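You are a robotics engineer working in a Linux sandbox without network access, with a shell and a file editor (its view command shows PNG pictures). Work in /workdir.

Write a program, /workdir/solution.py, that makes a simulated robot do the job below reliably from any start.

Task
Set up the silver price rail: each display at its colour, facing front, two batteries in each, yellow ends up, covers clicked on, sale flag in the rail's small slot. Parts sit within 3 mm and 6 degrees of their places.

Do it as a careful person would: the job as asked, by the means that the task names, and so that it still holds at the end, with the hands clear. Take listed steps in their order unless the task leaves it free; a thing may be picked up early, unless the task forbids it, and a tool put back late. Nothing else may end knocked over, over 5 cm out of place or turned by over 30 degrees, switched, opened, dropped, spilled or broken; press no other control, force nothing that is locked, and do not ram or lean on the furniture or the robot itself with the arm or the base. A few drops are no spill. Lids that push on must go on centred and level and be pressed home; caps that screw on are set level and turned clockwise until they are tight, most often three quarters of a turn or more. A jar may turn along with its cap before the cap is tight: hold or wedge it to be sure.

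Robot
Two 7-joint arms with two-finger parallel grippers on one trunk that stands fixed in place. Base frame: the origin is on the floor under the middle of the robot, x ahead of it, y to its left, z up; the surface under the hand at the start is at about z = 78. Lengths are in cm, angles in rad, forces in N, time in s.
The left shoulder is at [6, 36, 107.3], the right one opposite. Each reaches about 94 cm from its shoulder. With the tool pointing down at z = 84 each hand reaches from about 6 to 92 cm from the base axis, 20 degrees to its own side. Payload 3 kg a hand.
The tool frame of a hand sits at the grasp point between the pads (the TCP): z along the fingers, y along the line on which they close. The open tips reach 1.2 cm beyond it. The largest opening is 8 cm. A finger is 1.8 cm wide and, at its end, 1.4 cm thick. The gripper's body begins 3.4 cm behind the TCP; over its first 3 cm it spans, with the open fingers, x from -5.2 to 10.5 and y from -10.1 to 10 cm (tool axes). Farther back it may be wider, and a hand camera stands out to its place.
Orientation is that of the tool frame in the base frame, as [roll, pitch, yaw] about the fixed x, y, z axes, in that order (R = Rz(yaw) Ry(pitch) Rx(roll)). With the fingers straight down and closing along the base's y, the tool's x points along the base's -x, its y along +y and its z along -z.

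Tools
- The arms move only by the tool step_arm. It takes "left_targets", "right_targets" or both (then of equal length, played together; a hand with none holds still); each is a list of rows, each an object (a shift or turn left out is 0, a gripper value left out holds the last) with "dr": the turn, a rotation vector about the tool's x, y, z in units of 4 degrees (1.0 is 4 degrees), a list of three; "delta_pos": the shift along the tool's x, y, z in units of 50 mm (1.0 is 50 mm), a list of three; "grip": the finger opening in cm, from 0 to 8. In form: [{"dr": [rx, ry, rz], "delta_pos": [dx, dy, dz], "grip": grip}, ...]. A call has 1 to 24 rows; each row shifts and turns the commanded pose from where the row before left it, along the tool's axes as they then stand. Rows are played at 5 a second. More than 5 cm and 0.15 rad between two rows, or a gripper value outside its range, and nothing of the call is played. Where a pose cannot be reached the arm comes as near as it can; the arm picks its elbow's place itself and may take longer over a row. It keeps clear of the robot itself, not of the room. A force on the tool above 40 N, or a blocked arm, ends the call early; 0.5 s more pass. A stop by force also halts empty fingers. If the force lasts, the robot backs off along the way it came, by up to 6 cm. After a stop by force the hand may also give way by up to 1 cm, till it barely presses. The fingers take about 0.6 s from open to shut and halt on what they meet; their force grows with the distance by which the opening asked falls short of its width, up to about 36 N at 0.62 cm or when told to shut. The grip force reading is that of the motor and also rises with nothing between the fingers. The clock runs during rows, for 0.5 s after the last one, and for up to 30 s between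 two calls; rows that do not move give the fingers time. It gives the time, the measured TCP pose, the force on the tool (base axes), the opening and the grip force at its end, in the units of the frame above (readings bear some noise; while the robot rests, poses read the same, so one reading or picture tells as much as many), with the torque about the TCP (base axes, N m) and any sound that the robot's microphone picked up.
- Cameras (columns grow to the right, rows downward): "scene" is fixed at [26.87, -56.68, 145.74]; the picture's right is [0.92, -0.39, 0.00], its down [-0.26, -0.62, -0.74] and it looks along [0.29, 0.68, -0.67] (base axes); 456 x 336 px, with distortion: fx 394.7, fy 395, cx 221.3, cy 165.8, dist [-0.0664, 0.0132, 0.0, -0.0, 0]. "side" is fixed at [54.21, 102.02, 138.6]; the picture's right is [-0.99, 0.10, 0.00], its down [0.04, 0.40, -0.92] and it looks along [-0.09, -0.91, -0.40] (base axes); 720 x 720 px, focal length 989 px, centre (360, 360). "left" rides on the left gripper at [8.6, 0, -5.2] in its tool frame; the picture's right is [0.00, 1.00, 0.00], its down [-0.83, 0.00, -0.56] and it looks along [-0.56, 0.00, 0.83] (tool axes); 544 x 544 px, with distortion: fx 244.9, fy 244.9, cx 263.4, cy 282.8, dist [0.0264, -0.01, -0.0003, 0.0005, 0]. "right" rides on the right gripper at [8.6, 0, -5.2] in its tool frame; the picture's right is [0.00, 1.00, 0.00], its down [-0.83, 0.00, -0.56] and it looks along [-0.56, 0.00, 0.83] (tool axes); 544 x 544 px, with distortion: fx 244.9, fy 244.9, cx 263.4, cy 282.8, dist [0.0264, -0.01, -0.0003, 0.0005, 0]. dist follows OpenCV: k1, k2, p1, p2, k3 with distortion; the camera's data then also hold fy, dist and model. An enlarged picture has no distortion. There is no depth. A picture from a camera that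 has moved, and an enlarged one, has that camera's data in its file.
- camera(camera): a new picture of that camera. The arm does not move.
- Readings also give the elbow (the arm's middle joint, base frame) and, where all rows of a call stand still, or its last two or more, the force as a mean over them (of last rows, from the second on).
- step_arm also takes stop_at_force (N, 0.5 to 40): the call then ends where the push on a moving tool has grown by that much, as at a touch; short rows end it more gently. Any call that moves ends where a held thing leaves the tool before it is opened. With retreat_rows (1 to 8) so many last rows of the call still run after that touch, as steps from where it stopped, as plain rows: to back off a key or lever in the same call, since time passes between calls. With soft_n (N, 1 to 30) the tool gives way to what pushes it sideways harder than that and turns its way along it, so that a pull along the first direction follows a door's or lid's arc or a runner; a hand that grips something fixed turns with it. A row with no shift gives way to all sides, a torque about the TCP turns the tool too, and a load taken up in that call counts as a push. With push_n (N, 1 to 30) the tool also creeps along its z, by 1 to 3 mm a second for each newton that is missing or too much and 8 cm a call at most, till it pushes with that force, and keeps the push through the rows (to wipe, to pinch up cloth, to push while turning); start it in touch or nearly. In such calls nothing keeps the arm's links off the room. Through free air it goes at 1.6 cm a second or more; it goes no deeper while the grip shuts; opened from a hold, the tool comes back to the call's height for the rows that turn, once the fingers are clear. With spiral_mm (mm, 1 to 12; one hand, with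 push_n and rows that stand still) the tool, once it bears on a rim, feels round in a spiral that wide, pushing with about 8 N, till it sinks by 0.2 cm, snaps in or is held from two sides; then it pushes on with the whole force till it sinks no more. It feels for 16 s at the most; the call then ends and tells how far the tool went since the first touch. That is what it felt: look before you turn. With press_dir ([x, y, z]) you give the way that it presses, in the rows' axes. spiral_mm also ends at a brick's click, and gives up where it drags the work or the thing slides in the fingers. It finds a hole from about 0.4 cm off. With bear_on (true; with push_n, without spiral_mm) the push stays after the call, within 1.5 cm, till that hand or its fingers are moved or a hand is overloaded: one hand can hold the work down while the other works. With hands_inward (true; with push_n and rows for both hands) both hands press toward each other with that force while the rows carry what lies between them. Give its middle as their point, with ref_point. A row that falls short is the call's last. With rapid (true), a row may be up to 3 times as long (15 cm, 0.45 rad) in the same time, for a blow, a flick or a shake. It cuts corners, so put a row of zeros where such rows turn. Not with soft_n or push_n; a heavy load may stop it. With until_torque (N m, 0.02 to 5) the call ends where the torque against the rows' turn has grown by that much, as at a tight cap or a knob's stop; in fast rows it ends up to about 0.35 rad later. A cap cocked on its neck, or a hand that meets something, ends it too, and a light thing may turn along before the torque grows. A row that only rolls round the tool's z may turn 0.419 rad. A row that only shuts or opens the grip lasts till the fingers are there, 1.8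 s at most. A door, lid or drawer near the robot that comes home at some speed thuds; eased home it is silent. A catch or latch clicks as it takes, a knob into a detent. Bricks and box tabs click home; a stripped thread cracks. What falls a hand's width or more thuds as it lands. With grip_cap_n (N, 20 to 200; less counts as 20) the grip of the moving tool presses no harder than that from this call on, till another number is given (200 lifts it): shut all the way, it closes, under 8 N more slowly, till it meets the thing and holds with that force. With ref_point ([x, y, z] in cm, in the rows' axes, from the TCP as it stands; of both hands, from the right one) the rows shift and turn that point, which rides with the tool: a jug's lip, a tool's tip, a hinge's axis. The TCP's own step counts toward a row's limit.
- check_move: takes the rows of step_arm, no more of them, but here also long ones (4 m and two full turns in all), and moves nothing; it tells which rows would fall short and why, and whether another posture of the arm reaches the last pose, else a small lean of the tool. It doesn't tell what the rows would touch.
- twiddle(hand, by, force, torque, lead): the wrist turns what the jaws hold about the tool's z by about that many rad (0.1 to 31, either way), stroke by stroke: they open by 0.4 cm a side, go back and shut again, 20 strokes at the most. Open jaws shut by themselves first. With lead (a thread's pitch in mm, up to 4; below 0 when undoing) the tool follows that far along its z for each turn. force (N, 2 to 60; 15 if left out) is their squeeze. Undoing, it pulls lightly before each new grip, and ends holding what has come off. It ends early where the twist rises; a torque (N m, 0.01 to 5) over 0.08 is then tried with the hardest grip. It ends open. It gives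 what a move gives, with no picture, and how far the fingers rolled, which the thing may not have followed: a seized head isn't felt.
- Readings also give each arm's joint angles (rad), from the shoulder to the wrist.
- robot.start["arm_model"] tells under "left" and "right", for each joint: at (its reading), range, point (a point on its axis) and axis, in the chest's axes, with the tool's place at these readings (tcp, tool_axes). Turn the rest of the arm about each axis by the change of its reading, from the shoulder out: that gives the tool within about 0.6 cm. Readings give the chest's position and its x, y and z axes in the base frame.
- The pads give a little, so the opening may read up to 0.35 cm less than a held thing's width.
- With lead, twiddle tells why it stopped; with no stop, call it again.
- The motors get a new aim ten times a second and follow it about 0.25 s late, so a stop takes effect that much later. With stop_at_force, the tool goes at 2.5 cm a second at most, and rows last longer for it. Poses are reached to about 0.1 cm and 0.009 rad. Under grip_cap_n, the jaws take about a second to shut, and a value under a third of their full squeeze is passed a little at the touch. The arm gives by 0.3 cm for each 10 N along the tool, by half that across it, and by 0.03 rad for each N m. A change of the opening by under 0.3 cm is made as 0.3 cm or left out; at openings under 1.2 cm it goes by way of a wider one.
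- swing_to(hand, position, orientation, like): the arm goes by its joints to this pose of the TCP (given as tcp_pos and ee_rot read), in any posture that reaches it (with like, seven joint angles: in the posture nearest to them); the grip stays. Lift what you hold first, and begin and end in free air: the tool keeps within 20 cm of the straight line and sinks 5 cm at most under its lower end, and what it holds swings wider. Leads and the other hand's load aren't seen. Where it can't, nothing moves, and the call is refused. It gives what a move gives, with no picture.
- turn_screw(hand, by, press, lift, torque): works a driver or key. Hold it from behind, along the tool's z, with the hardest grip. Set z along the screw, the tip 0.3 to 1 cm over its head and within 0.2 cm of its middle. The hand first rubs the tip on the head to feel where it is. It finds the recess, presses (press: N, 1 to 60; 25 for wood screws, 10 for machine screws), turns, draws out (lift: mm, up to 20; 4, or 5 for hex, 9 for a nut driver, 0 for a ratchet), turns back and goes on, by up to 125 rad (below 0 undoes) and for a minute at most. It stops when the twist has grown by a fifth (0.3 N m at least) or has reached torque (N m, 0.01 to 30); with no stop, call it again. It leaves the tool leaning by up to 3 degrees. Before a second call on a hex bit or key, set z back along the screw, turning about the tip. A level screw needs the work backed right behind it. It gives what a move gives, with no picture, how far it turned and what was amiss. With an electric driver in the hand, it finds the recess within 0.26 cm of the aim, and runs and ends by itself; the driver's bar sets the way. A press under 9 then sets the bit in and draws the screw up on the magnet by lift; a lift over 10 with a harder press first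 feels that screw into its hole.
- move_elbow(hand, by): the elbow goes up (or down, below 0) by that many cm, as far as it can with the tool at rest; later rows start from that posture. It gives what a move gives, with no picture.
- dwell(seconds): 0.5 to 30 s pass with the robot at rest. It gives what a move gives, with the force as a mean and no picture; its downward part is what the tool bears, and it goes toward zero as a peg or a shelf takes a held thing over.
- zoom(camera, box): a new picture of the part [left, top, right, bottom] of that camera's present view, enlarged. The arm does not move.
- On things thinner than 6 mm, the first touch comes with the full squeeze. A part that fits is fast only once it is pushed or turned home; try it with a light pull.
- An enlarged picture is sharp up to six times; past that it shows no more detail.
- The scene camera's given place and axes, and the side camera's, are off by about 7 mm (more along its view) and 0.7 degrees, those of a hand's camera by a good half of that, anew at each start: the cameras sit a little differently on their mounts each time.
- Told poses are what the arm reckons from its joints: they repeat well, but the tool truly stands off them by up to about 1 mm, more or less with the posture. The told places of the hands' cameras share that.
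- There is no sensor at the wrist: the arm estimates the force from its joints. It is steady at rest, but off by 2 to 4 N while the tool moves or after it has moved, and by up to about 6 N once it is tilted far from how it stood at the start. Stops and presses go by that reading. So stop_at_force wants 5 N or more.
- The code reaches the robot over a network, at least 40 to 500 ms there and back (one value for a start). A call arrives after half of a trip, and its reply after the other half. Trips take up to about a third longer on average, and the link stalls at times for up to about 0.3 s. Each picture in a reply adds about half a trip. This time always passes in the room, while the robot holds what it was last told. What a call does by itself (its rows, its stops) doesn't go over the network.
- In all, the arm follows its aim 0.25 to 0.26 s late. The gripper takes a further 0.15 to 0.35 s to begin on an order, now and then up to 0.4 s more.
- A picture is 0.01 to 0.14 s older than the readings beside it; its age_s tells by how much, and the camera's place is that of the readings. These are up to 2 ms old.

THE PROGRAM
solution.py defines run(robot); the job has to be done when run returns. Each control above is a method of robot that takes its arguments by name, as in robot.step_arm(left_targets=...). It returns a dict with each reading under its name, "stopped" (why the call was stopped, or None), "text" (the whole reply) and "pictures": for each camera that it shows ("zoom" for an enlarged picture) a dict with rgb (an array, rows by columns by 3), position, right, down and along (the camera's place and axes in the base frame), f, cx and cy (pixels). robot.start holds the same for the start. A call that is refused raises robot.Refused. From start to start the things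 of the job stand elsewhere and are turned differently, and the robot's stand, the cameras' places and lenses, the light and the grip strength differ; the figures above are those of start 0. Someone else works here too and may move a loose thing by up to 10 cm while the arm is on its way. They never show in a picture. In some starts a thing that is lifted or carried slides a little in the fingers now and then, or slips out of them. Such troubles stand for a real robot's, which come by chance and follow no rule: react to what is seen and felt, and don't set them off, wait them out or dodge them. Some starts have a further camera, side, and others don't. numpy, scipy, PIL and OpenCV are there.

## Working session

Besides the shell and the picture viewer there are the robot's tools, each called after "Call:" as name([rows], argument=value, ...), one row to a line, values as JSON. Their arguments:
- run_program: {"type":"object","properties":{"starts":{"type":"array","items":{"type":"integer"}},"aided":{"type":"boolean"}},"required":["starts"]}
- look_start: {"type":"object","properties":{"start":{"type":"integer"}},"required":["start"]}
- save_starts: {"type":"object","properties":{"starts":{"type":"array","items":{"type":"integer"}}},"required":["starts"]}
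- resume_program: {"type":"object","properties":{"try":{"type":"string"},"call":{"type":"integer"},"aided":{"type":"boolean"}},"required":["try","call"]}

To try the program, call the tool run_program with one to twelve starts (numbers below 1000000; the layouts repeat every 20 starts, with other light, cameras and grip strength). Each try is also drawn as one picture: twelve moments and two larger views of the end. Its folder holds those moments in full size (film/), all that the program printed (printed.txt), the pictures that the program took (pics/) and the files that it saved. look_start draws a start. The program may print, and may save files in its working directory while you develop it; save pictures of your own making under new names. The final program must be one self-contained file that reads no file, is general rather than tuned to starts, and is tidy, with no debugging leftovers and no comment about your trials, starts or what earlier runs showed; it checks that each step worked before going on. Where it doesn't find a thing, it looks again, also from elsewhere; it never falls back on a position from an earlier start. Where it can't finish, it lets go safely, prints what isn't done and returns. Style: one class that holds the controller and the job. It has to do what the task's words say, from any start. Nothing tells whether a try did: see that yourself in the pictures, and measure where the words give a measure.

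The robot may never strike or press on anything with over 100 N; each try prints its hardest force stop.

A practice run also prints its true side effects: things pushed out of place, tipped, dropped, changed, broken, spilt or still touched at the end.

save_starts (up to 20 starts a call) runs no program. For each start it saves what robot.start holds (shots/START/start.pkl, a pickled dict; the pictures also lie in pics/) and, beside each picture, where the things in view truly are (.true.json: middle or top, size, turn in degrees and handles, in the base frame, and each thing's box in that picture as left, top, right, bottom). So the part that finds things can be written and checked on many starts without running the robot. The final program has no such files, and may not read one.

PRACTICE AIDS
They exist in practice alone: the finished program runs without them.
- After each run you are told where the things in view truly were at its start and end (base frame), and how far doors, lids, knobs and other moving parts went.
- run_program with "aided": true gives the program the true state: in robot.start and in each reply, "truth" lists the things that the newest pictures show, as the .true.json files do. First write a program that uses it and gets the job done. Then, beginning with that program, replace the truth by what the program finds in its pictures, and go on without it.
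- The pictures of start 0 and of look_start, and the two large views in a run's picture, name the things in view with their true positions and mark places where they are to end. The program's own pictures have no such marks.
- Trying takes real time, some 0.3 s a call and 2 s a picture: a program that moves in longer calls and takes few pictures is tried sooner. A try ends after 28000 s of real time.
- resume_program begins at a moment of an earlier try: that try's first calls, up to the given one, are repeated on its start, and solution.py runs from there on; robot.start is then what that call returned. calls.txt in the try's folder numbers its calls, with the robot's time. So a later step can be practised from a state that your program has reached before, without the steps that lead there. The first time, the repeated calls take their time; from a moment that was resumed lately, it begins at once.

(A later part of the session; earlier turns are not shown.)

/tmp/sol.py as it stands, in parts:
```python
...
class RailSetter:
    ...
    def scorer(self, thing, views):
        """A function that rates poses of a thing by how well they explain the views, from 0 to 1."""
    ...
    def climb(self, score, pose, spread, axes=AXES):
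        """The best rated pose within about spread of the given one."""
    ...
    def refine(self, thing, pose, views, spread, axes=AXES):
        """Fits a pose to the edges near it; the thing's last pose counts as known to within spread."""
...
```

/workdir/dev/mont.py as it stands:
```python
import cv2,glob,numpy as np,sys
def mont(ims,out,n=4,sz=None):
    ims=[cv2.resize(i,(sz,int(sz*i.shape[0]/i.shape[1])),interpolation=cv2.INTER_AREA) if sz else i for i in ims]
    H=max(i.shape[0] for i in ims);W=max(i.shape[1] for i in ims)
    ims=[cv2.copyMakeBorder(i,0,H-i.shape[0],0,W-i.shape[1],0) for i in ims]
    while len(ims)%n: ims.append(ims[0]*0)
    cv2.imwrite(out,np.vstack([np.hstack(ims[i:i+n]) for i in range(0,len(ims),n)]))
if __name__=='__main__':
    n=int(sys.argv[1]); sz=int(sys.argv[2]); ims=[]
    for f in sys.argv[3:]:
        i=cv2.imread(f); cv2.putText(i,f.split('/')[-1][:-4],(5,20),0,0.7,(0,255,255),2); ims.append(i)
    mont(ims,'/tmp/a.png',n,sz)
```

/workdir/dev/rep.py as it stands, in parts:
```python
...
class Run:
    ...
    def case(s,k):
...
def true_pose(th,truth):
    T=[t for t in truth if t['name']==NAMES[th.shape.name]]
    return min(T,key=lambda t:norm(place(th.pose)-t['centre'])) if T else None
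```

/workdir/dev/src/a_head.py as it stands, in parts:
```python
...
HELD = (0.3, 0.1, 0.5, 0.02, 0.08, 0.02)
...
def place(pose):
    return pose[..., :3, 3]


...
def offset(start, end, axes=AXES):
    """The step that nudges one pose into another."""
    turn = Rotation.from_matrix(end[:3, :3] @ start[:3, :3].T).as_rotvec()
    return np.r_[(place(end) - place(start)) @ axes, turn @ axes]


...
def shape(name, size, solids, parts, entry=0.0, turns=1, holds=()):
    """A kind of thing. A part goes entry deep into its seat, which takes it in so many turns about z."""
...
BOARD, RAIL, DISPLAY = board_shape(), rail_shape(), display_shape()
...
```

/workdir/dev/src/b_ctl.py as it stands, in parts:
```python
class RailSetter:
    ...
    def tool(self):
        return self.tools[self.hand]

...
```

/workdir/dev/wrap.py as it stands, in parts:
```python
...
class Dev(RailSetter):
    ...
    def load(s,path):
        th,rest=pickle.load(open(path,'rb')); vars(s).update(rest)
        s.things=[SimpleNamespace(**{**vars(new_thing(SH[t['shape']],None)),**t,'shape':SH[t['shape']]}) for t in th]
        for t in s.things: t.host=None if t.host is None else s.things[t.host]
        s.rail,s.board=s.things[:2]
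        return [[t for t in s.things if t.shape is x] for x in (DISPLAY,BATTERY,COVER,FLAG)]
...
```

```bash
cd /workdir/dev; cat t8.py; cat rep.py; cat off.py
```

```text
# overlay with spots coloured by how they score
from rep import *
from mont import mont
def spots(c,th,v,size=600):
    im=draw(c,v,[th]); cam=c.camera(v); S=th.shape.spots; eye=apply(inv(th.pose),place(cam))
    facing=((eye-S['point'])*S['faces'][:,0]).sum(1)>0; w=apply(th.pose,S['point']); px,d=c.project(cam,v.lens,w)
    seen=facing&(first_hit(place(cam),w-place(cam),c.screens(v,th))>0.97)&((px>0)&(px<543)).all(1)
    layer=c.scorer(th,[v]).__closure__
    looks=[x.cell_contents for x in layer if isinstance(x.cell_contents,list)][0][0][-1]
    by={}
    for p,l in zip(px[seen].round().astype(int),S['look'][seen]):
        f=float(looks[l-OWN,p[1],p[0]]); by.setdefault(int(l),[]).append(f)
        cv2.circle(im,tuple(p.tolist()),3,(255,255,0) if f>0.5 else (255,0,255),-1)
    print(th.shape.name,'r %.2f'%c.scorer(th,[v])(th.pose[None],blur=0.06)[0],{k:(len(x),round(np.mean(x),2)) for k,x in by.items()})
    return cv2.resize(im,(size,size))
if __name__=='__main__':
    R=Run(sys.argv[1]); ims=[]
    for k in sys.argv[2].split(','):
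        k,*j=map(int,k.split(':')); c,th,vs,r=R.case(k)
        if r['pose'] is not None and len(sys.argv)<4: th.pose=r['pose']
        elif len(sys.argv)>3 and sys.argv[3]=='fit': th.pose=c.refine(th,c.climb(c.scorer(th,vs),th.pose,np.array(r['spread']),r['axes']),vs,np.array(r['spread']),r['axes'])
        ims.append(spots(c,th,vs[j[0] if j else -1],500))
    mont(ims,'/tmp/a.png',3)
"""offline replay of a run's measurements: R=Run('018_start0'); s,thing,views,rec=R.case(162)"""
import glob,os
from off import *
from PIL import Image
SH={x.name:x for x in (BOARD,RAIL,DISPLAY,BATTERY,COVER,FLAG)}
class Run:
    def __init__(s,name):
        d='/workdir/runs/'+name; s.V,s.M,s.whites=pickle.load(open(d+'/log.pkl','rb'))[:3]
        f=sorted(glob.glob(d+'/pics/*.png'),key=lambda p:int(os.path.basename(p).split('_')[0]))
        f=[p for p in f if not os.path.basename(p).startswith('000')]
        s.files=[d+'/pics/000_left.png',d+'/pics/000_right.png']
        nstart=sum(v['call']==0 for v in s.V); s.files=s.files[:nstart]+f[len(f)-len(s.V)+nstart:]
        assert len(s.files)==len(s.V),(len(s.files),len(s.V))
        s.cache={}
    def ctl(s):
        c=RailSetter.__new__(RailSetter); c.random=np.random.default_rng(0); c.whites=dict(s.whites); c.lenses={}; c.held=None; c.hand=None
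        c.mounts={h:[] for h in SIDES}; c.tools={}; c.things=[]; c.rail=c.board=None
        return c
    def view(s,n):
        if n not in s.cache:
            v=s.V[n]; c=s.ctl(); h=v['hand']
            c.reply={h+'_width':v['width'],OTHER[h]+'_width':v.get('other',(0,8))[1]}; c.tools[OTHER[h]]=v.get('other',(tool_pose((36,-46*SIDES[h],110)),8))[0]; c.reading=lambda hand:v['tool']
            w=c.make_view(h,dict(v['pic'],rgb=np.array(Image.open(s.files[n]).convert('RGB'))))
            w.n=n; w.tool=v['tool']; w.truth=v['truth']; w.call=v['call']
            if len(s.cache)>14: s.cache.pop(next(iter(s.cache)))
            s.cache[n]=w
        return s.cache[n]
    def case(s,k):
        r=s.M[k]; c=s.ctl(); c.camera_errors=r['errors']; by={}
        def mk(sn):
            if sn[0] not in by:
                t=new_thing(SH[sn[1]],sn[2]); t.pose=sn[3]; by[sn[0]]=t
            return by[sn[0]]
        c.things=[mk(x) for x in r['things']]; th=mk(r['thing']); vs=[]
        for n in r['views']:
            w=s.view(n); v=s.V[n]; w.load=by.get(v['load']); w.load_boxes=v['load_boxes']; vs.append(w)
        if len(c.things)>1: c.rail,c.board=c.things[:2]
        return c,th,vs,r
def true_pose(th,truth):
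    T=[t for t in truth if t['name']==NAMES[th.shape.name]]
    return min(T,key=lambda t:norm(place(th.pose)-t['centre'])) if T else None
import sys,pickle,time,numpy as np,cv2
from types import SimpleNamespace
src=''.join(open('/workdir/dev/src/'+f).read() for f in ('a_head.py','b_ctl.py','c_vis.py','d_job.py') if __import__('os').path.exists('/workdir/dev/src/'+f))
open('/tmp/sol.py','w').write(src); sys.path.insert(0,'/tmp')
from sol import *
np.set_printoptions(precision=2,suppress=True,linewidth=200)
NAMES={'display':'price display','battery':'battery','cover':'battery cover','sale flag':'sale flag','rail':'price rail','parts board':'parts board'}
def err(th,truth):
    T=[t for t in truth if t['name']==NAMES[th.shape.name]]
    if not T: return None
    t=min(T,key=lambda t:norm(place(th.pose)-t['centre']))
    return np.r_[place(th.pose)-t['centre'],(np.degrees(heading(th.pose))-t['yaw']-90+90)%180-90,np.degrees(np.arccos(min(1,th.pose[2,2])))]
def draw(s,view,things,k=1,window=0.05):
    im=np.clip(view.image*170,0,255).astype(np.uint8)[...,::-1]; im=cv2.resize(im,None,fx=k,fy=k,interpolation=cv2.INTER_CUBIC)
    for th in things:
        m=s.match(th,th.pose,view,window)
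        if not m: continue
        px,_=s.project(s.camera(view),view.lens,apply(th.pose,m.points))
        for a,b in zip(px,m.pixels):
            cv2.circle(im,tuple(((b+.5)*k*16-8).astype(int).tolist()),12,(0,0,255),-1,cv2.LINE_AA,4)
            cv2.circle(im,tuple(((a+.5)*k*16-8).astype(int).tolist()),12,(0,255,0),-1,cv2.LINE_AA,4)
    return im
```

```bash
cd /workdir/dev; python3 t8.py 031_start15 78,86,88,90,92,97
```

```text
battery r 0.79 {2: (17, np.float64(0.73)), 6: (9, np.float64(1.0))}
battery r 0.81 {2: (17, np.float64(0.76)), 6: (9, np.float64(1.0))}
battery r 0.72 {2: (17, np.float64(0.84)), 6: (9, np.float64(1.0))}
battery r 0.70 {2: (17, np.float64(0.76)), 6: (9, np.float64(1.0))}
battery r 0.75 {2: (17, np.float64(0.9)), 6: (9, np.float64(1.0))}
battery r 0.72 {2: (17, np.float64(0.92)), 6: (9, np.float64(1.0))}
```

View /tmp/a.png

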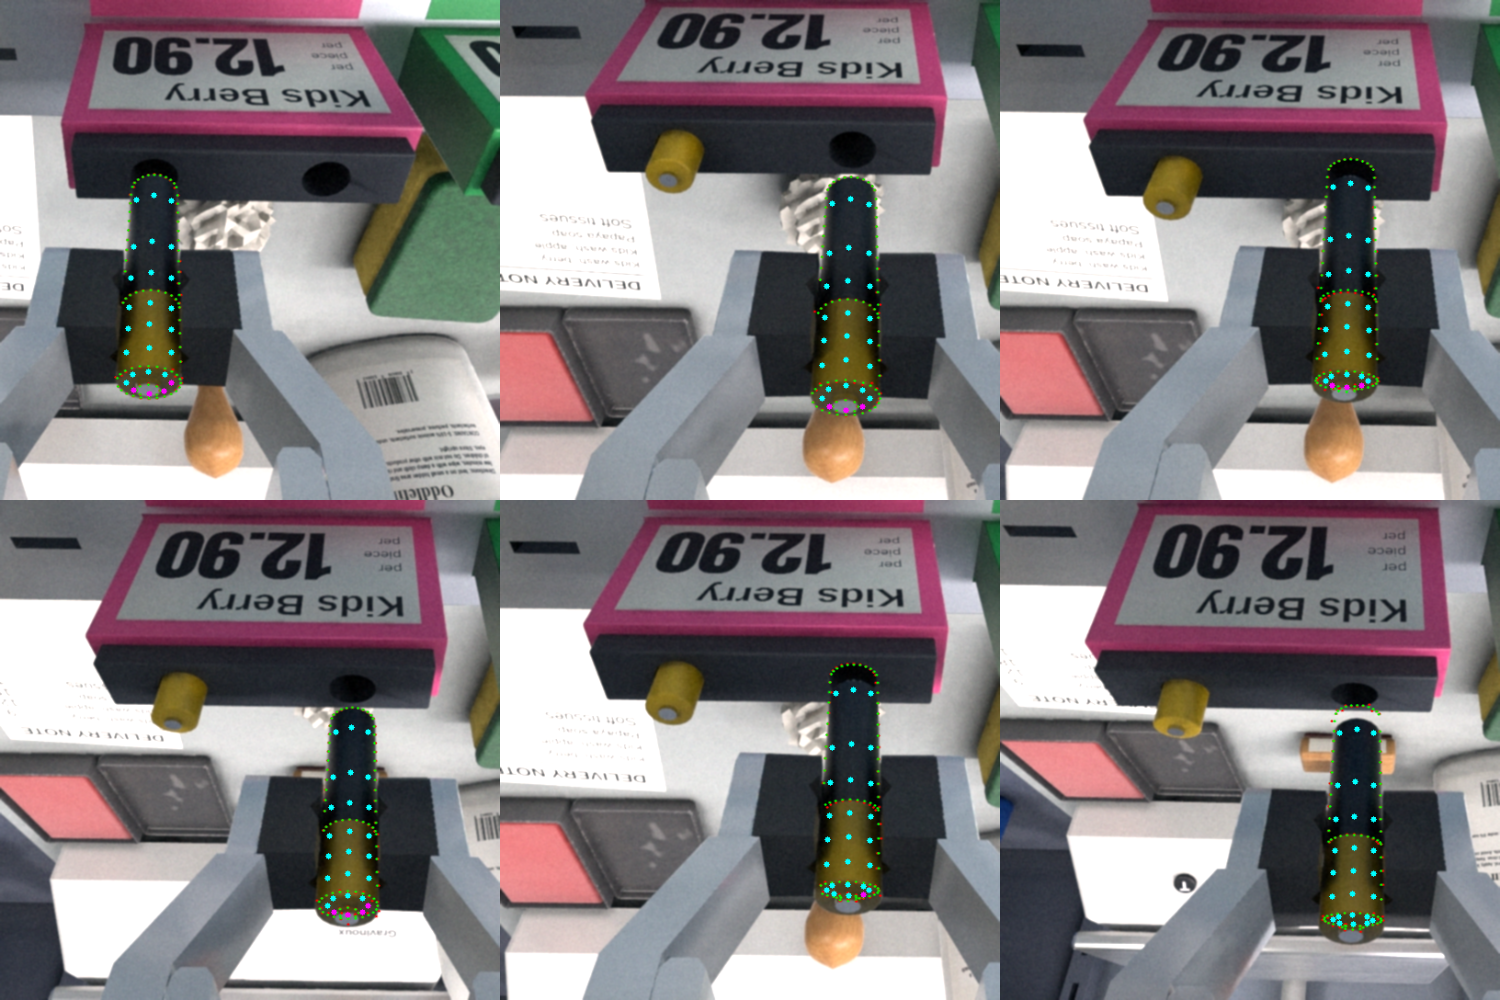

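```bash
cd /workdir/dev; cat > t12.py <<'EOF'
# chained replay of in-hand measurements: prints stay/moved ratings against truth
from rep import *
import sys
def tilt(p): return np.degrees(np.arccos(np.clip(p[2,2],-1,1)))
def chain(name,kinds,algo):
    R=Run(name); last=None; seen=set(); out=[]
    bias=np.median([place(m['pose'])-true_pose(SimpleNamespace(shape=DISPLAY,pose=m['pose']),m['truth'])['centre'] for m in R.M if m['thing'][1]=='display' and not m['held'] and m['pose'] is not None and len(m['views'])==2 and any(t['name']=='price display' for t in m['truth'])],0)
    for k,r in enumerate(R.M):
        if not r['held']:
            if last and r['thing'][0]==last[0]: last=None
            continue
        if r['thing'][1] not in kinds or r['views'][0] in seen: continue
        seen.add(r['views'][0]); c,th,vs,r=R.case(k); tool=vs[0].tool
        if last and last[0]==r['thing'][0]: th.pose=tool@last[1]
        t=true_pose(th,r['truth']); prior=th.pose
        p,info=algo(c,th,vs,tool)
        last=(r['thing'][0],inv(tool)@p)
        if t is None: continue
        e=place(p)-t['centre']-bias; step=offset(prior,p,tool[:3,:3])*np.repeat((1,57.3),3)
        bad=abs(e[:2]).max()>0.17 or abs(e[2])>0.22 or abs(tilt(p)-t['tilt'])>2.2
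        out.append((k,th.shape.name,bad,e,tilt(p)-t['tilt']))
        if bad or info.get('show'): print(name,'M%d'%k,th.shape.name,'BAD' if bad else 'ok ','e',e,'tilt %.1f/%d'%(tilt(p),t['tilt']),'step',step[[0,2,4]],info['s'],flush=True)
    return out
def algo(c,th,vs,tool,margin=0.06):
    score=c.scorer(th,vs); ax=tool[:3,:3]; sp=np.array(HELD)
    stay=c.refine(th,th.pose,vs,sp,ax); a0,a=score(np.array([th.pose,stay]),blur=0.06)
    far=c.refine(th,c.climb(score,th.pose,sp,ax),vs,sp,ax); b=score(far[None],blur=0.06)[0]
    if max(a,b)<0.62:
        far2=c.refine(th,c.climb(score,th.pose,2.5*sp,ax),vs,2.5*sp,ax); b2=score(far2[None],blur=0.06)[0]
        if b2>b: far,b=far2,b2
    d=offset(stay,far,ax); diff=abs(d[:3]).max()>0.08 or abs(d[3:]).max()>0.03
    return (far if b>a+margin else stay),dict(s='prior %.2f stay %.2f far %.2f d %s'%(a0,a,b,(d*np.repeat((1,57.3),3))[[0,2,4]]),show=diff)
if __name__=='__main__':
    for n in sys.argv[1].split(','):
        o=chain(n,sys.argv[2].split(','),algo); print(n,len(o),'bad',sum(x[2] for x in o))
EOF
(python3 t12.py 031_start15,031_start2,031_start4,031_start10,031_start11,031_start12 "battery,display,cover,sale flag" > /tmp/o1.txt 2>&1 &  python3 t12.py 031_start7,031_start13,031_start14,031_start16,031_start17,031_start8 "battery,display,cover,sale flag" > /tmp/o2.txt 2>&1; wait); cat /tmp/o1.txt /tmp/o2.txt | cut -c5-200 | head -150
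```

```text
start15 M88 battery ok  e [ 0.   -0.03  0.  ] tilt 0.3/1 step [0.01 0.   0.41] prior 0.77 stay 0.77 far 0.70 d [ 0.    0.24 10.81]
start15 M92 battery ok  e [ 0.02 -0.06 -0.05] tilt 2.4/3 step [ 0.04 -0.02  0.07] prior 0.74 stay 0.75 far 0.72 d [-0.07  0.2  -4.01]
start15 M101 battery ok  e [ 0.04 -0.08 -0.07] tilt 14.4/16 step [ 0.06 -0.02  0.8 ] prior 0.71 stay 0.71 far 0.66 d [-0.04  0.2  -3.02]
start15 M108 battery ok  e [-0.01 -0.08 -0.01] tilt 13.1/14 step [ 0.07 -0.03  0.76] prior 0.68 stay 0.68 far 0.60 d [-0.07  0.23 -3.58]
start15 M111 battery ok  e [ 0.13 -0.07  0.01] tilt 18.9/19 step [-0.02  0.   -0.44] prior 0.75 stay 0.76 far 0.70 d [-0.07  0.22 -4.45]
start15 M115 battery ok  e [ 0.04 -0.06 -0.02] tilt 18.5/19 step [ 0.02 -0.01 -0.13] prior 0.71 stay 0.71 far 0.71 d [-0.24  0.15 -2.93]
start15 M116 battery ok  e [ 0.09 -0.   -0.05] tilt 16.7/17 step [-0.02  0.01  0.16] prior 0.76 stay 0.77 far 0.72 d [-0.07  0.2  -3.81]
start15 M125 battery ok  e [ 0.09 -0.05  0.01] tilt 5.6/6 step [ 0.01 -0.    0.14] prior 0.77 stay 0.78 far 0.71 d [-0.01  0.24 10.2 ]
start15 M132 battery ok  e [-0.01 -0.05 -0.04] tilt 5.0/6 step [ 0.01 -0.01 -0.08] prior 0.75 stay 0.76 far 0.72 d [-0.18  0.29  8.47]
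start15 M142 battery ok  e [ 0.06 -0.06  0.01] tilt 7.8/9 step [-0.02  0.01  0.44] prior 0.76 stay 0.76 far 0.69 d [-0.02  0.18 -4.48]
start15 M146 battery ok  e [ 0.02 -0.07 -0.03] tilt 5.2/6 step [0.01 0.01 0.39] prior 0.76 stay 0.77 far 0.72 d [0.02 0.13 6.64]
start15 M158 battery ok  e [ 0.07 -0.07 -0.09] tilt 5.3/6 step [ 0.   -0.    0.03] prior 0.76 stay 0.76 far 0.70 d [-0.1   0.21 -3.05]
start15 M172 battery ok  e [ 0.08 -0.    0.02] tilt 16.9/17 step [ 0.   -0.01 -0.23] prior 0.72 stay 0.73 far 0.70 d [-0.13  0.27 -4.03]
start15 74 bad 0
start2 M48 display ok  e [-0.06  0.08 -0.02] tilt 0.8/1 step [-0.07  2.58 -0.12] prior 0.20 stay 0.22 far 0.82 d [-0.01  2.54  0.51]
start2 M133 battery ok  e [-0.03  0.01 -0.05] tilt 1.1/0 step [ 0.05 -0.01  0.92] prior 0.84 stay 0.85 far 0.86 d [-0.04 -0.01 -2.07]
start2 M143 cover ok  e [-0.05 -0.01 -0.02] tilt 0.1/0 step [-0.  0. -0.] prior 0.91 stay 0.91 far 0.93 d [ 0.09 -0.01 -0.34]
start2 M147 cover ok  e [ 0.05 -0.11  0.17] tilt 1.4/0 step [ 0.16 -0.14  1.41] prior 0.81 stay 0.85 far 0.91 d [-0.14  0.15 -1.5 ]
start2 56 bad 0
start4 M141 cover ok  e [-0.07  0.05 -0.01] tilt 0.6/1 step [-0.01 -0.14  0.52] prior 0.51 stay 0.65 far 0.90 d [ 0.08 -0.09  1.06]
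start4 58 bad 0
start10 M48 display ok  e [-0.1   0.07 -0.03] tilt 0.5/0 step [-0.08  1.94 -0.01] prior 0.34 stay 0.35 far 0.91 d [ 0.01  1.91 -0.57]
start10 M72 battery ok  e [ 0.05 -0.09 -0.01] tilt 0.5/0 step [-0.05 -0.12  0.72] prior 0.63 stay 0.71 far 0.89 d [ 0.01 -0.18  0.61]
start10 M150 cover ok  e [-0.13  0.12  0.04] tilt 1.0/0 step [ 0.01 -0.09  0.84] prior 0.69 stay 0.76 far 0.91 d [ 0.1  -0.12  1.26]
start10 M160 cover ok  e [-0.11  0.08  0.02] tilt 0.8/1 step [ 0.05 -0.12  0.97] prior 0.74 stay 0.87 far 0.93 d [ 0.09 -0.12  1.27]
start10 58 bad 0
start11 M99 battery ok  e [ 0.07 -0.09  0.09] tilt 1.5/1 step [ 0.02  1.15 -1.29] prior 0.30 stay 0.38 far 0.85 d [ 0.07  1.07 -0.52]
start11 M133 battery ok  e [-0.13 -0.06 -0.02] tilt 1.4/2 step [ 0.05  1.88 -0.62] prior 0.27 stay 0.29 far 0.84 d [ 0.09  1.83 -3.14]
start11 60 bad 0
start12 58 bad 0
start7 M80 battery ok  e [-0.    0.01  0.01] tilt 0.4/1 step [ 0.03 -0.01  0.08] prior 0.76 stay 0.76 far 0.72 d [-0.17  0.14  1.44]
start7 M82 battery ok  e [ 0.03  0.04 -0.01] tilt 0.4/1 step [-0.02  0.01  0.27] prior 0.76 stay 0.76 far 0.71 d [0.14 0.13 9.74]
start7 M98 battery ok  e [ 0.07 -0.01  0.03] tilt 4.7/6 step [ 0.   -0.   -0.13] prior 0.75 stay 0.75 far 0.69 d [-0.01  0.17  9.16]
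start7 M105 battery ok  e [ 0.06 -0.02 -0.02] tilt 4.0/5 step [ 0.01 -0.    0.07] prior 0.77 stay 0.77 far 0.72 d [ 0.03  0.26 12.51]
start7 M131 battery ok  e [0.1  0.02 0.02] tilt 16.3/17 step [ 0.03 -0.02 -0.39] prior 0.66 stay 0.67 far 0.62 d [-0.18  0.21  5.56]
start7 M138 battery ok  e [ 0.1  -0.03  0.05] tilt 16.1/17 step [ 0.03 -0.02 -0.14] prior 0.74 stay 0.73 far 0.71 d [-0.09  0.11  3.14]
start7 M141 battery ok  e [0.09 0.01 0.05] tilt 5.1/6 step [0.   0.   0.56] prior 0.75 stay 0.75 far 0.74 d [-0.11  0.09  0.52]
start7 M151 battery ok  e [ 0.02  0.02 -0.02] tilt 0.6/0 step [0.   0.   0.26] prior 0.79 stay 0.78 far 0.74 d [0.02 0.16 8.63]
start7 M155 battery ok  e [ 0.1  -0.06 -0.03] tilt 3.2/4 step [ 0.01 -0.    0.39] prior 0.75 stay 0.76 far 0.73 d [0.05 0.12 7.56]
start7 M157 battery ok  e [0.05 0.06 0.06] tilt 3.3/4 step [ 0.01 -0.01 -0.1 ] prior 0.76 stay 0.76 far 0.68 d [-0.08  0.17  5.7 ]
start7 M162 battery ok  e [-0.01 -0.01 -0.05] tilt 4.9/6 step [ 0.04 -0.01 -0.01] prior 0.78 stay 0.78 far 0.76 d [-0.06  0.25 10.19]
start7 M167 battery ok  e [ 0.02  0.03 -0.02] tilt 4.0/5 step [ 0.03 -0.01  0.29] prior 0.78 stay 0.79 far 0.74 d [-0.1   0.25  9.96]
start7 M203 battery ok  e [-0.02 -0.01 -0.01] tilt 0.6/1 step [0.01 0.   0.43] prior 0.76 stay 0.76 far 0.75 d [-0.03  0.19  8.44]
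start7 M205 battery ok  e [ 0.1   0.02 -0.05] tilt 8.5/10 step [-0.03  0.01 -0.03] prior 0.75 stay 0.76 far 0.71 d [-0.38  0.33  2.38]
start7 M212 battery ok  e [0.   0.01 0.05] tilt 4.7/6 step [ 0.02 -0.01 -0.2 ] prior 0.78 stay 0.78 far 0.72 d [ 0.06  0.16 10.38]
start7 M221 battery ok  e [ 0.07 -0.03  0.02] tilt 4.5/5 step [0.01 0.   0.37] prior 0.79 stay 0.79 far 0.74 d [-0.07  0.21  8.86]
start7 M224 battery ok  e [ 0.09 -0.04 -0.04] tilt 11.1/12 step [-0.02  0.01  0.27] prior 0.78 stay 0.77 far 0.72 d [-0.13  0.21 -2.39]
start7 M245 battery ok  e [ 0.08 -0.05  0.  ] tilt 4.2/5 step [0.01 0.   0.44] prior 0.76 stay 0.77 far 0.72 d [-0.12  0.22  7.6 ]
start7 M257 battery ok  e [ 0.03  0.   -0.02] tilt 3.8/5 step [ 0.01 -0.    0.02] prior 0.78 stay 0.77 far 0.72 d [-0.03  0.19  9.  ]
start7 M262 battery ok  e [ 0.07 -0.   -0.07] tilt 4.5/6 step [ 0.02 -0.01  0.2 ] prior 0.77 stay 0.78 far 0.72 d [-0.36  0.3   2.74]
start7 M267 battery ok  e [ 0.01  0.02 -0.03] tilt 8.0/9 step [-0.    0.01  0.54] prior 0.75 stay 0.75 far 0.70 d [-0.36  0.3   2.41]
start7 M285 battery ok  e [0.03 0.03 0.01] tilt 6.2/7 step [ 0.01 -0.01 -0.04] prior 0.74 stay 0.76 far 0.65 d [-0.17  0.23  6.43]
start7 M286 battery ok  e [ 0.13  0.03 -0.04] tilt 12.8/14 step [-0.03  0.01 -0.32] prior 0.76 stay 0.76 far 0.70 d [-0.34  0.29  2.  ]
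start7 M290 battery ok  e [ 0.11 -0.05 -0.01] tilt 5.0/6 step [-0.03  0.02  0.44] prior 0.76 stay 0.78 far 0.73 d [-0.41  0.33  3.24]
start7 167 bad 0
start13 M100 battery ok  e [ 0.09 -0.05 -0.03] tilt 1.7/2 step [-0.03 -0.15  1.68] prior 0.66 stay 0.72 far 0.86 d [ 0.08 -0.18  3.31]
start13 56 bad 0
start14 M56 display BAD e [-0.18 -0.05 -0.03] tilt 0.3/0 step [ 0.   -0.   -0.01] prior 0.85 stay 0.85 far 0.85 d [-0.    0.    0.01]
start14 M62 display ok  e [-0.15  0.   -0.03] tilt 0.5/1 step [-0.04  0.52 -0.1 ] prior 0.57 stay 0.59 far 0.89 d [-0.23  0.63 -1.11]
start14 M95 battery ok  e [ 0.04 -0.02  0.02] tilt 0.6/0 step [-0.05  0.95 -0.28] prior 0.42 stay 0.46 far 0.85 d [ 0.17  0.78 -2.22]
start14 M103 battery BAD e [ 0.18 -0.03 -0.15] tilt 0.4/1 step [-0.06  0.03  0.1 ] prior 0.76 stay 0.78 far 0.78 d [-0.    0.   -0.01]
start14 M136 battery BAD e [-0.18 -0.    0.13] tilt 91.4/92 step [0.06 0.04 0.01] prior 0.65 stay 0.82 far 0.82 d [-0.  0. -0.]
start14 M153 cover BAD e [-0.2   0.01  0.06] tilt 0.2/0 step [-0.    0.    0.02] prior 0.92 stay 0.92 far 0.92 d [-0.   -0.01  0.27]
start14 M161 cover ok  e [-0.12 -0.07  0.07] tilt 1.1/1 step [-0.01 -0.1   0.98] prior 0.71 stay 0.80 far 0.93 d [-0.35  0.18 -0.57]
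start14 M163 cover BAD e [-0.19  0.03 -0.01] tilt 0.5/1 step [-0.    0.    0.04] prior 0.92 stay 0.92 far 0.92 d [-0.  0. -0.]
start14 M165 cover BAD e [-0.18 -0.03  0.02] tilt 0.1/0 step [ 0.   -0.    0.05] prior 0.92 stay 0.92 far 0.92 d [ 0.  0. -0.]
start14 M167 cover BAD e [-0.19  0.01  0.06] tilt 0.2/0 step [ 0.    0.01 -0.34] prior 0.92 stay 0.91 far 0.91 d [ 0. -0. -0.]
start14 M173 cover ok  e [-0.17 -0.03 -0.02] tilt 1.5/3 step [-0.07 -0.23 -0.88] prior 0.71 stay 0.85 far 0.92 d [-0.09 -0.11 -1.54]
start14 M177 cover BAD e [-0.19  0.01 -0.01] tilt 0.7/2 step [-0.02  0.01 -0.15] prior 0.91 stay 0.91 far 0.91 d [ 0. -0. -0.]
start14 M190 cover BAD e [-0.18 -0.05  0.02] tilt 0.5/1 step [ 0.   -0.    0.06] prior 0.92 stay 0.92 far 0.93 d [-0.01 -0.01  0.33]
start14 60 bad 9
start16 55 bad 0
start17 57 bad 0
start8 25 bad 0
```

```bash
cd /workdir/runs/031_start14; cat printed.txt | head -3 | cut -c1-900; n=$(grep -n "^FIT cover" log.txt | sed -n 2p | cut -d: -f1); sed -n "$((n-14)),$((n+75))p" log.txt | cut -c1-200 | sed 's/ q \[[^]]*\]//'
```

```text
dL1; dL1; dL1 slid 0.5; bR1; bR1; bR0 not yet SLIP@141 z93.67 heard thud@141 refind battery@142 True [65.44 -5.54 79.83] up-0.03 e[ 0.04  0.06 -0.07  0.   91.45 90.  ]; bL1 slid 1.0; bL1; bL1; bL1 pass@241 ok pass@254 ok; cL1; cL1 not yet push@331 push@349; cL0 not yet nofit dis M174 0.28 refind rail@374 True [72.55  5.94 80.89] up1.00 e[ 1.15 -0.06 -1.01 -0.07  0.08 29.  ] nofit dis M178 0.25 refind rail@387 True [72.59  5.95 80.83] up1.00 e[ 1.19 -0.05 -1.17 -0.07  0.1  31.  ] nofit dis M181 0.29 refind rail@400 True [72.62  5.95 80.83] up1.00 e[ 1.22 -0.05 -1.17 -0.09  0.08 32.  ] refind cover@415 True [60.94  7.34 80.42] up-0.02 e[ 0.04  0.04 -0.08 -0.04 91.35 90.  ]; cL1; cL0 not yet nograsp@467 refind cover@468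 True [60.95  7.35 80.43] up-0.02 e[ 0.05  0.05 -0.07 -0.08 91.33 90.  ]; cL0 not yet nograsp@483 refind cover@484 True [60.94  7.38 80.47] up-0.02 e[ 0.04  0.08 -0.03 -0.12 
real 2842 cpu 189 pics 200
   M153 cover HELD [295] r 0.92 moved [-0.   -0.    0.01  0.06 -0.05  0.08] err [-0.06  0.04 -0.1  -0.08  0.09  0.  ] [-0.03 -0.07  0.45]
   M154 display  [291, 295] r 0.75 moved [-0.   -0.01 -0.02 -0.02  0.15 -0.08] err [ 0.04  0.05 -0.13  0.03  0.35  0.  ] 
  step 296 l 5 [72.53, -1.37, 90.5] F [-0.2, -1.4, -0.5] w 2.21  
   M155 cover HELD [297] r 0.93 moved [-0.01 -0.   -0.    0.05  0.06  0.01] err [-0.03 -0.04 -0.14 -0.09  0.16  0.  ] [-0.04 -0.07  0.45]
   M156 display  [291, 297] r 0.74 moved [ 0.   -0.01 -0.01 -0.05 -0.04 -0.05] err [ 0.04  0.04 -0.14 -0.02  0.4   0.  ] 
  step 298 l 8 [72.58, -1.45, 88.63] F [0.7, 0.3, 3.7] w 2.21  
   M157 cover HELD [299] r 0.94 moved [ 0.01  0.    0.02 -0.02 -0.34 -0.07] err [ 0.06  0.04 -0.15  0.01  0.4   1.  ] [-0.03 -0.07  0.46]
  step 300 l 3 [72.6, -1.48, 88.59] F [0.7, -0.2, 11.4] w 2.21  
  step 301 l 2 [72.61, -1.47, 88.49] F [0.3, 1.5, 14.0] w 2.21  snap
  step 302 l 1 [72.58, -1.46, 88.5] F [2.2, -0.5, 3.7] w 2.21  
  step 303 l 1 [72.59, -1.45, 88.31] F [-1.0, 0.2, -1.2] w 3.19  
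  step 304 l 1 [72.61, -1.32, 91.47] F [-0.2, 1.3, -0.7] w 3.19  
   M158 cover  [305] r 0.91 moved [-0.   -0.09  0.05 -0.31 -0.16 -0.09] err [ 0.01 -0.03 -0.09 -0.11  0.35  0.  ] 
FIT END True 1 []
FIT cover [55.7   7.82 80.25] call 305 l passes 0 at [0.  0.  0.5] way [-0. -0. -1.] cl [-1. -0. -0.] c 0.0
  step 306 l 6 [55.68, 7.78, 91.61] F [-0.1, 1.5, -1.6] w 4.2  
   M159 cover  [307] r 0.90 moved [-0.05 -0.05 -0.01 -0.85  0.01  0.09] err [ 0.05 -0.03 -0.17  0.    0.72  0.  ] 
  step 308 l 3 [55.67, 7.72, 83.15] F [0.7, -0.8, 1.5] w 4.2  
   M160 cover  [309] r 0.91 moved [-0.02 -0.    0.   -0.04  0.14  0.  ] err [ 0.03 -0.03 -0.16  0.    0.61  0.  ] 
  step 310 l 8 [55.59, 7.74, 80.69] F [-1.0, -0.9, -0.2] w 4.2  
  step 311 l 1 [55.59, 7.74, 80.7] F [-0.9, -1.0, -0.3] w 2.16  
  step 312 l 8 [55.6, 7.79, 91.86] F [0.7, -0.1, -1.3] w 2.16  
  step 313 l 10 [69.56, 8.46, 91.8] F [0.7, -0.5, -0.6] w 2.16  
   M161 cover HELD [314] r 0.93 moved [-0.01 -0.13 -0.1  -0.61  0.99  0.32] err [ 0.01 -0.04 -0.1  -0.11  1.08  1.  ] [-0.01 -0.09  0.36]
   M162 display  [314] r 0.70 moved [-0.1   0.05  0.06  0.05  0.    0.03] err [ 0.03  0.07 -0.13  0.05  0.26  0.  ] 
  step 315 l 3 [72.6, 8.52, 91.96] F [-1.5, -0.4, -2.2] w 2.16  
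  step 316 l 1 [72.59, 8.57, 92.1] F [-1.7, -0.8, -0.3] w 2.16  
  step 317 l 5 [72.62, 8.58, 91.38] F [-0.7, 1.3, -0.2] w 2.16  
   M163 cover HELD [318] r 0.92 moved [ 0.    0.    0.   -0.26  0.02  0.  ] err [-0.06  0.06 -0.19 -0.07  0.5   1.  ] [-0.01 -0.08  0.37]
   M164 display  [314, 318] r 0.68 moved [ 0.01 -0.03 -0.02 -0.43 -0.06 -0.16] err [ 0.04  0.03 -0.14 -0.11  0.28  0.  ] 
  step 319 l 5 [72.65, 8.58, 90.41] F [-0.2, 0.7, -0.8] w 2.16  
   M165 cover HELD [320] r 0.92 moved [ 0.    0.   -0.   -0.04  0.05 -0.01] err [-0.04 -0.   -0.16 -0.04  0.12  0.  ] [-0.01 -0.08  0.36]
   M166 display  [314, 320] r 0.67 moved [-0.   -0.   -0.   -0.12  0.02 -0.02] err [ 0.04  0.03 -0.15 -0.13  0.37  0.  ] 
  step 321 l 8 [72.63, 8.53, 88.55] F [-0.2, -0.2, 0.9] w 2.16 ft hand): the force on the tool changed by as much 
   M167 cover HELD [322] r 0.91 moved [ 0.    0.    0.01 -0.03 -0.33 -0.03] err [-0.06  0.04 -0.12 -0.04  0.19  0.  ] [-0.01 -0.08  0.37]
  step 323 l 3 [72.64, 8.53, 88.53] F [-0.4, 0.4, 8.0] w 2.16  
  step 324 l 2 [72.65, 8.53, 88.52] F [-1.2, 0.3, 11.9] w 2.16  
  step 325 l 2 [72.67, 8.54, 88.47] F [-2.3, 1.0, 16.8] w 2.16  
  step 326 l 2 [72.65, 8.55, 88.42] F [-2.9, 1.4, 18.6] w 2.16  snap
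  step 327 l 1 [72.62, 8.57, 88.45] F [0.9, -0.6, 2.9] w 2.16  
  step 328 l 1 [72.62, 8.58, 88.43] F [0.5, 0.4, -1.9] w 3.14  
  step 329 l 1 [72.63, 8.62, 91.33] F [0.4, 1.0, -1.5] w 3.14  
  step 330 l 1 [72.66, 8.6, 91.69] F [1.3, 1.1, -1.5] w 3.14  
   M168 cover  [331] r 0.64 moved [-0.25 -0.12  0.97  1.09 -0.81  1.7 ] err [ 0.17 -0.16 -2.47  1.57  1.36  3.  ] 
  step 332 l 1 [72.61, 8.61, 92.56] F [0.6, -0.2, -3.1] w 3.14  
  step 333 l 1 [72.3, 8.45, 92.56] F [-0.3, 0.5, -0.4] w 2.16  
  step 334 l 6 [72.29, 8.43, 91.14] F [-0.6, 1.7, -0.8] w 2.16  
  step 335 l 3 [72.32, 8.43, 90.68] F [1.2, -0.2, -1.7] w 2.16  
  step 336 l 2 [72.32, 8.43, 90.38] F [0.2, 0.0, -0.6] w 2.16  
  step 337 l 2 [72.33, 8.41, 90.16] F [1.6, 0.9, -0.6] w 2.16  
  step 338 l 2 [72.29, 8.4, 89.83] F [0.5, 0.3, -0.7] w 2.16  
  step 339 l 2 [72.33, 8.42, 89.72] F [1.3, -0.8, 0.0] w 2.16  
  step 340 l 2 [72.4, 8.44, 89.43] F [1.7, 1.0, -1.0] w 2.16  
  step 341 l 2 [72.38, 8.44, 89.17] F [1.0, 0.8, -0.5] w 2.16  
  step 342 l 2 [72.38, 8.47, 88.94] F [1.2, 1.2, -1.9] w 2.16  
  step 343 l 2 [72.39, 8.45, 88.74] F [1.4, 2.5, -0.9] w 2.16  
  step 344 l 2 [72.38, 8.42, 88.52] F [1.7, 3.2, 0.4] w 2.16  
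  step 345 l 2 [72.38, 8.46, 88.44] F [0.5, 4.2, 3.0] w 2.16  
  step 346 l 2 [72.4, 8.46, 88.43] F [-0.4, 4.7, 6.7] w 2.16  
  step 347 l 1 [72.36, 8.46, 88.44] F [2.4, 2.1, 0.7] w 2.16  
  step 348 l 2 [72.3, 8.47, 92.43] F [0.5, 0.0, -1.2] w 2.16  
   M169 cover  [349] r 0.50 moved [ 0.31  0.01  0.33 -0.31  0.1   0.37] err [ 0.54  0.16 -3.82  0.24  0.32  1.  ] 
  step 350 l 1 [72.84, 8.47, 91.83] F [0.4, 0.5, -1.1] w 2.16  
  step 351 l 6 [72.84, 8.66, 90.42] F [-0.8, 0.8, 0.2] w 2.16  
  step 352 l 3 [72.85, 8.64, 89.88] F [0.3, -0.5, 0.2] w 2.16  
  step 353 l 2 [72.86, 8.66, 89.82] F [-0.2, 0.4, 4.1] w 2.16  
  step 354 l 2 [72.88, 8.61, 89.8] F [-2.0, -0.5, 7.2] w 2.16  
  step 355 l 2 [72.85, 8.6, 89.8] F [-0.6, 0.0, 10.9] w 2.16  
  step 356 l 2 [72.85, 8.6, 89.8] F [-1.8, 0.8, 15.8] w 2.16  
  step 357 l 2 [72.87, 8.59, 89.8] F [-3.2, 1.9, 20.1] w 2.16  
  step 358 l 2 [72.88, 8.59, 89.8] F [-4.2, 2.7, 23.5] w 2.16  
  step 359 l 2 [72.9, 8.57, 89.8] F [-5.8, 3.8, 28.6] w 2.16  
  step 360 l 2 [72.92, 8.56, 89.8] F [-6.9, 4.4, 32.1] w 2.16  
  step 361 l 2 [72.91, 8.56, 89.83] F [-7.4, 4.7, 36.6] w 2.16  
  step 362 l 1 [72.85, 8.55, 89.83] F [2.3, -0.4, 1.7] w 2.16  
  step 363 l 1 [72.78, 8.6, 91.51] F [1.8, -0.1, -0.8] w 2.16  
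   M170 cover  [364] r 0.58 moved [ 0.13  0.03  0.95  1.53 -0.67 -1.21] err [-0.05 -0.02 -2.3  -1.34  1.67  1.  ] 
FIT END False 1 ['push@331', 'push@349']
FIT cover [72.65  8.58 89.  ] call 364 l passes 0 at [0.  0.  0.5] way [-0. -0. -1.] cl [-1. -0. -0.] c 0.0
  step 365 l 1 [72.88, 8.66, 92.54] F [0.9, 0.4, -0.4] w 2.16  
  step 366 l 1 [72.58, 8.52, 92.5] F [1.5, 0.2, -3.0] w 4.14  
   M171 cover  [367] r 0.66 moved [-1.01 -0.69  0.07  0.83  1.28  0.08] err [ 0.04 -0.61 -3.22 -0.29  2.43  4.  ] 
  step 368 l 1 [71.62, 7.97, 92.08] F [0.2, 1.9, -1.8] w 4.14  
   M172 cover  [369] r 0.62 moved [-0.99 -0.58  0.16 -1.22  1.18 -0.37] err [ 0.05 -0.59 -2.66  0.31  2.11  4.  ] 
  step 370 l 9 [70.66, 7.27, 89.78] F [0.1, 0.4, -1.7] w 4.14  
  step 371 l 1 [70.66, 7.25, 89.84] F [-0.2, 0.1, -0.8] w 2.16  
  step 372 l 2 [70.62, 7.26, 91.99] F [0.0, 0.3, -2.4] w 2.16  
  step 373 l 2 [69.4, 8.62, 92.02] F [0.2, 0.8, -0.7] w 2.16  
   M173 cover HELD [374] r 0.92 moved [-0.07 -0.08 -0.22 -1.16 -0.94 -0.22] err [-0.03 -0.   -0.2   0.33  1.57  3.  ] [-0.01 -0.1   0.38]
   M174 display  [374] r 0.28 FAIL 
```

View /workdir/runs/031_start14/film.png

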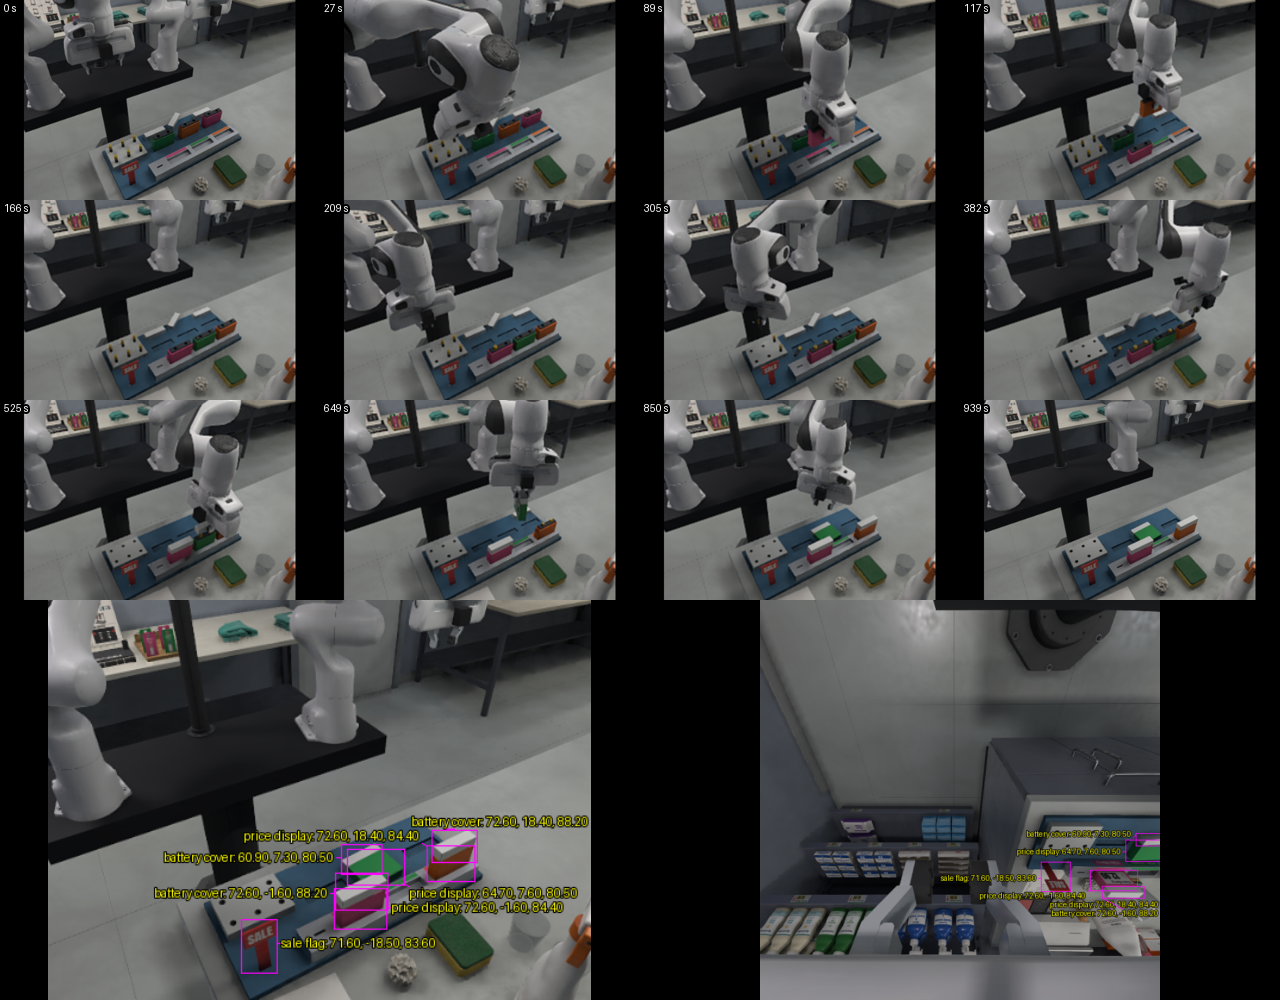

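```bash
cd /workdir/runs/031_start14; ls pics | grep -E "^(305|322|331|349|364|367)_" ; cd /workdir/dev; python3 mont.py 3 500 $(ls ../runs/031_start14/pics/{305,322,331,349,364,367}_*.png); grep -nE "^ *(32[6-9]|33[0-3])\b" ../runs/031_start14/calls.txt | cut -c1-300; python3 - <<'EOF'
import pickle
V,M,_=pickle.load(open('/workdir/runs/031_start14/log.pkl','rb'))
for v in V:
    if v['call'] in (320,322,331,349,364,367): print(v['call'],[(t['name'][:13],t['centre'],t['tilt']) for t in v['truth'] if t['name'] in('battery cover','price display') and abs(t['centre'][1]-8.5)<3])
EOF
```

```text
322_zoom.json
322_zoom.png
326:326 538.4 s step_arm
327:327 539.2 s step_arm
328:328 540.7 s step_arm
329:329 541.5 s step_arm
330:330 542.4 s step_arm
331:331 542.5 s zoom
332:332 543.7 s step_arm
333:333 545.0 s step_arm
320 [('price display', [72.5, 8.5, 84.4], 0), ('battery cover', [72.6, 8.6, 90.2], 0)]
322 [('price display', [72.5, 8.5, 84.4], 0), ('battery cover', [72.6, 8.5, 88.3], 0)]
331 [('price display', [72.3, 8.5, 87.7], 3), ('battery cover', [72.1, 8.6, 91.5], 3)]
349 [('price display', [72.3, 8.4, 88.4], 1), ('battery cover', [72.3, 8.4, 92.2], 1)]
364 [('price display', [72.8, 8.6, 87.5], 1), ('battery cover', [72.7, 8.6, 91.3], 1)]
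367 [('price display', [71.8, 8.5, 88.5], 4), ('battery cover', [71.6, 8.5, 92.3], 4)]ls: cannot access '../runs/031_start14/pics/305_*.png': No such file or directory
ls: cannot access '../runs/031_start14/pics/331_*.png': No such file or directory
ls: cannot access '../runs/031_start14/pics/349_*.png': No such file or directory
ls: cannot access '../runs/031_start14/pics/364_*.png': No such file or directory
ls: cannot access '../runs/031_start14/pics/367_*.png': No such file or directory
```

View /tmp/a.png

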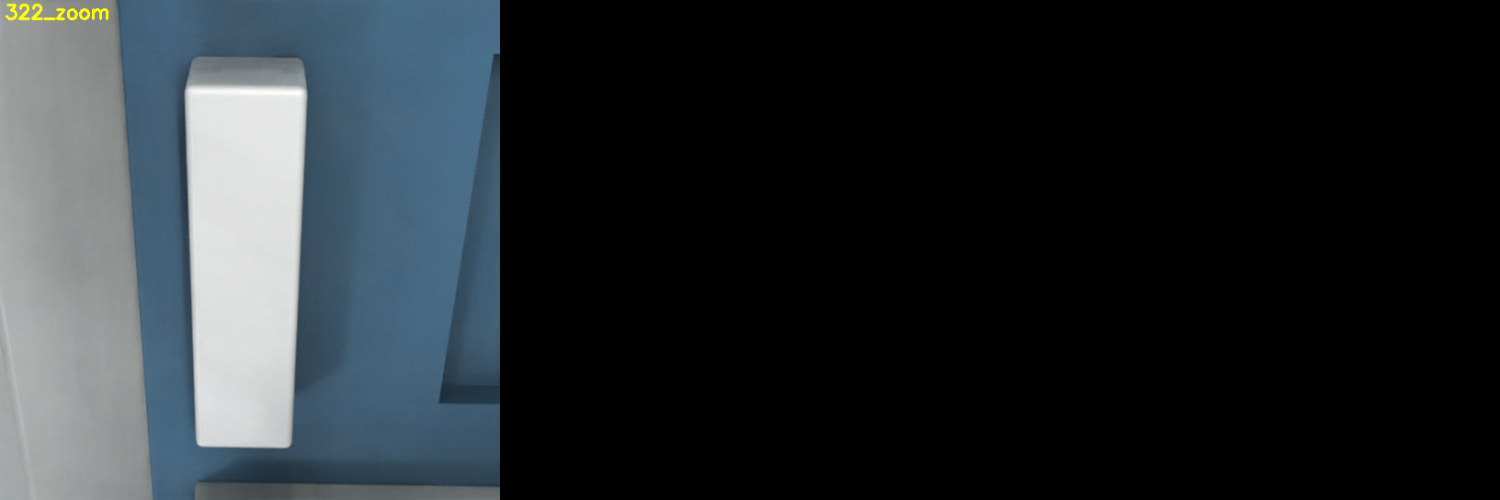

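```bash
cd /workdir/dev; cat > pc.py <<'EOF'
# pc.py run call,call,... : montage of the pictures taken at these calls
from rep import *
from mont import mont
R=Run(sys.argv[1]); want=list(map(int,sys.argv[2].split(',')))
ims=[]
for n,v in enumerate(R.V):
    if v['call'] in want:
        im=cv2.resize(cv2.imread(R.files[n]),(500,500)); cv2.putText(im,str(v['call']),(5,25),0,0.8,(0,255,255),2); ims.append(im)
mont(ims,'/tmp/a.png',3)
EOF
python3 pc.py 031_start14 305,320,322,331,349,367
```

```text
(no output)
```

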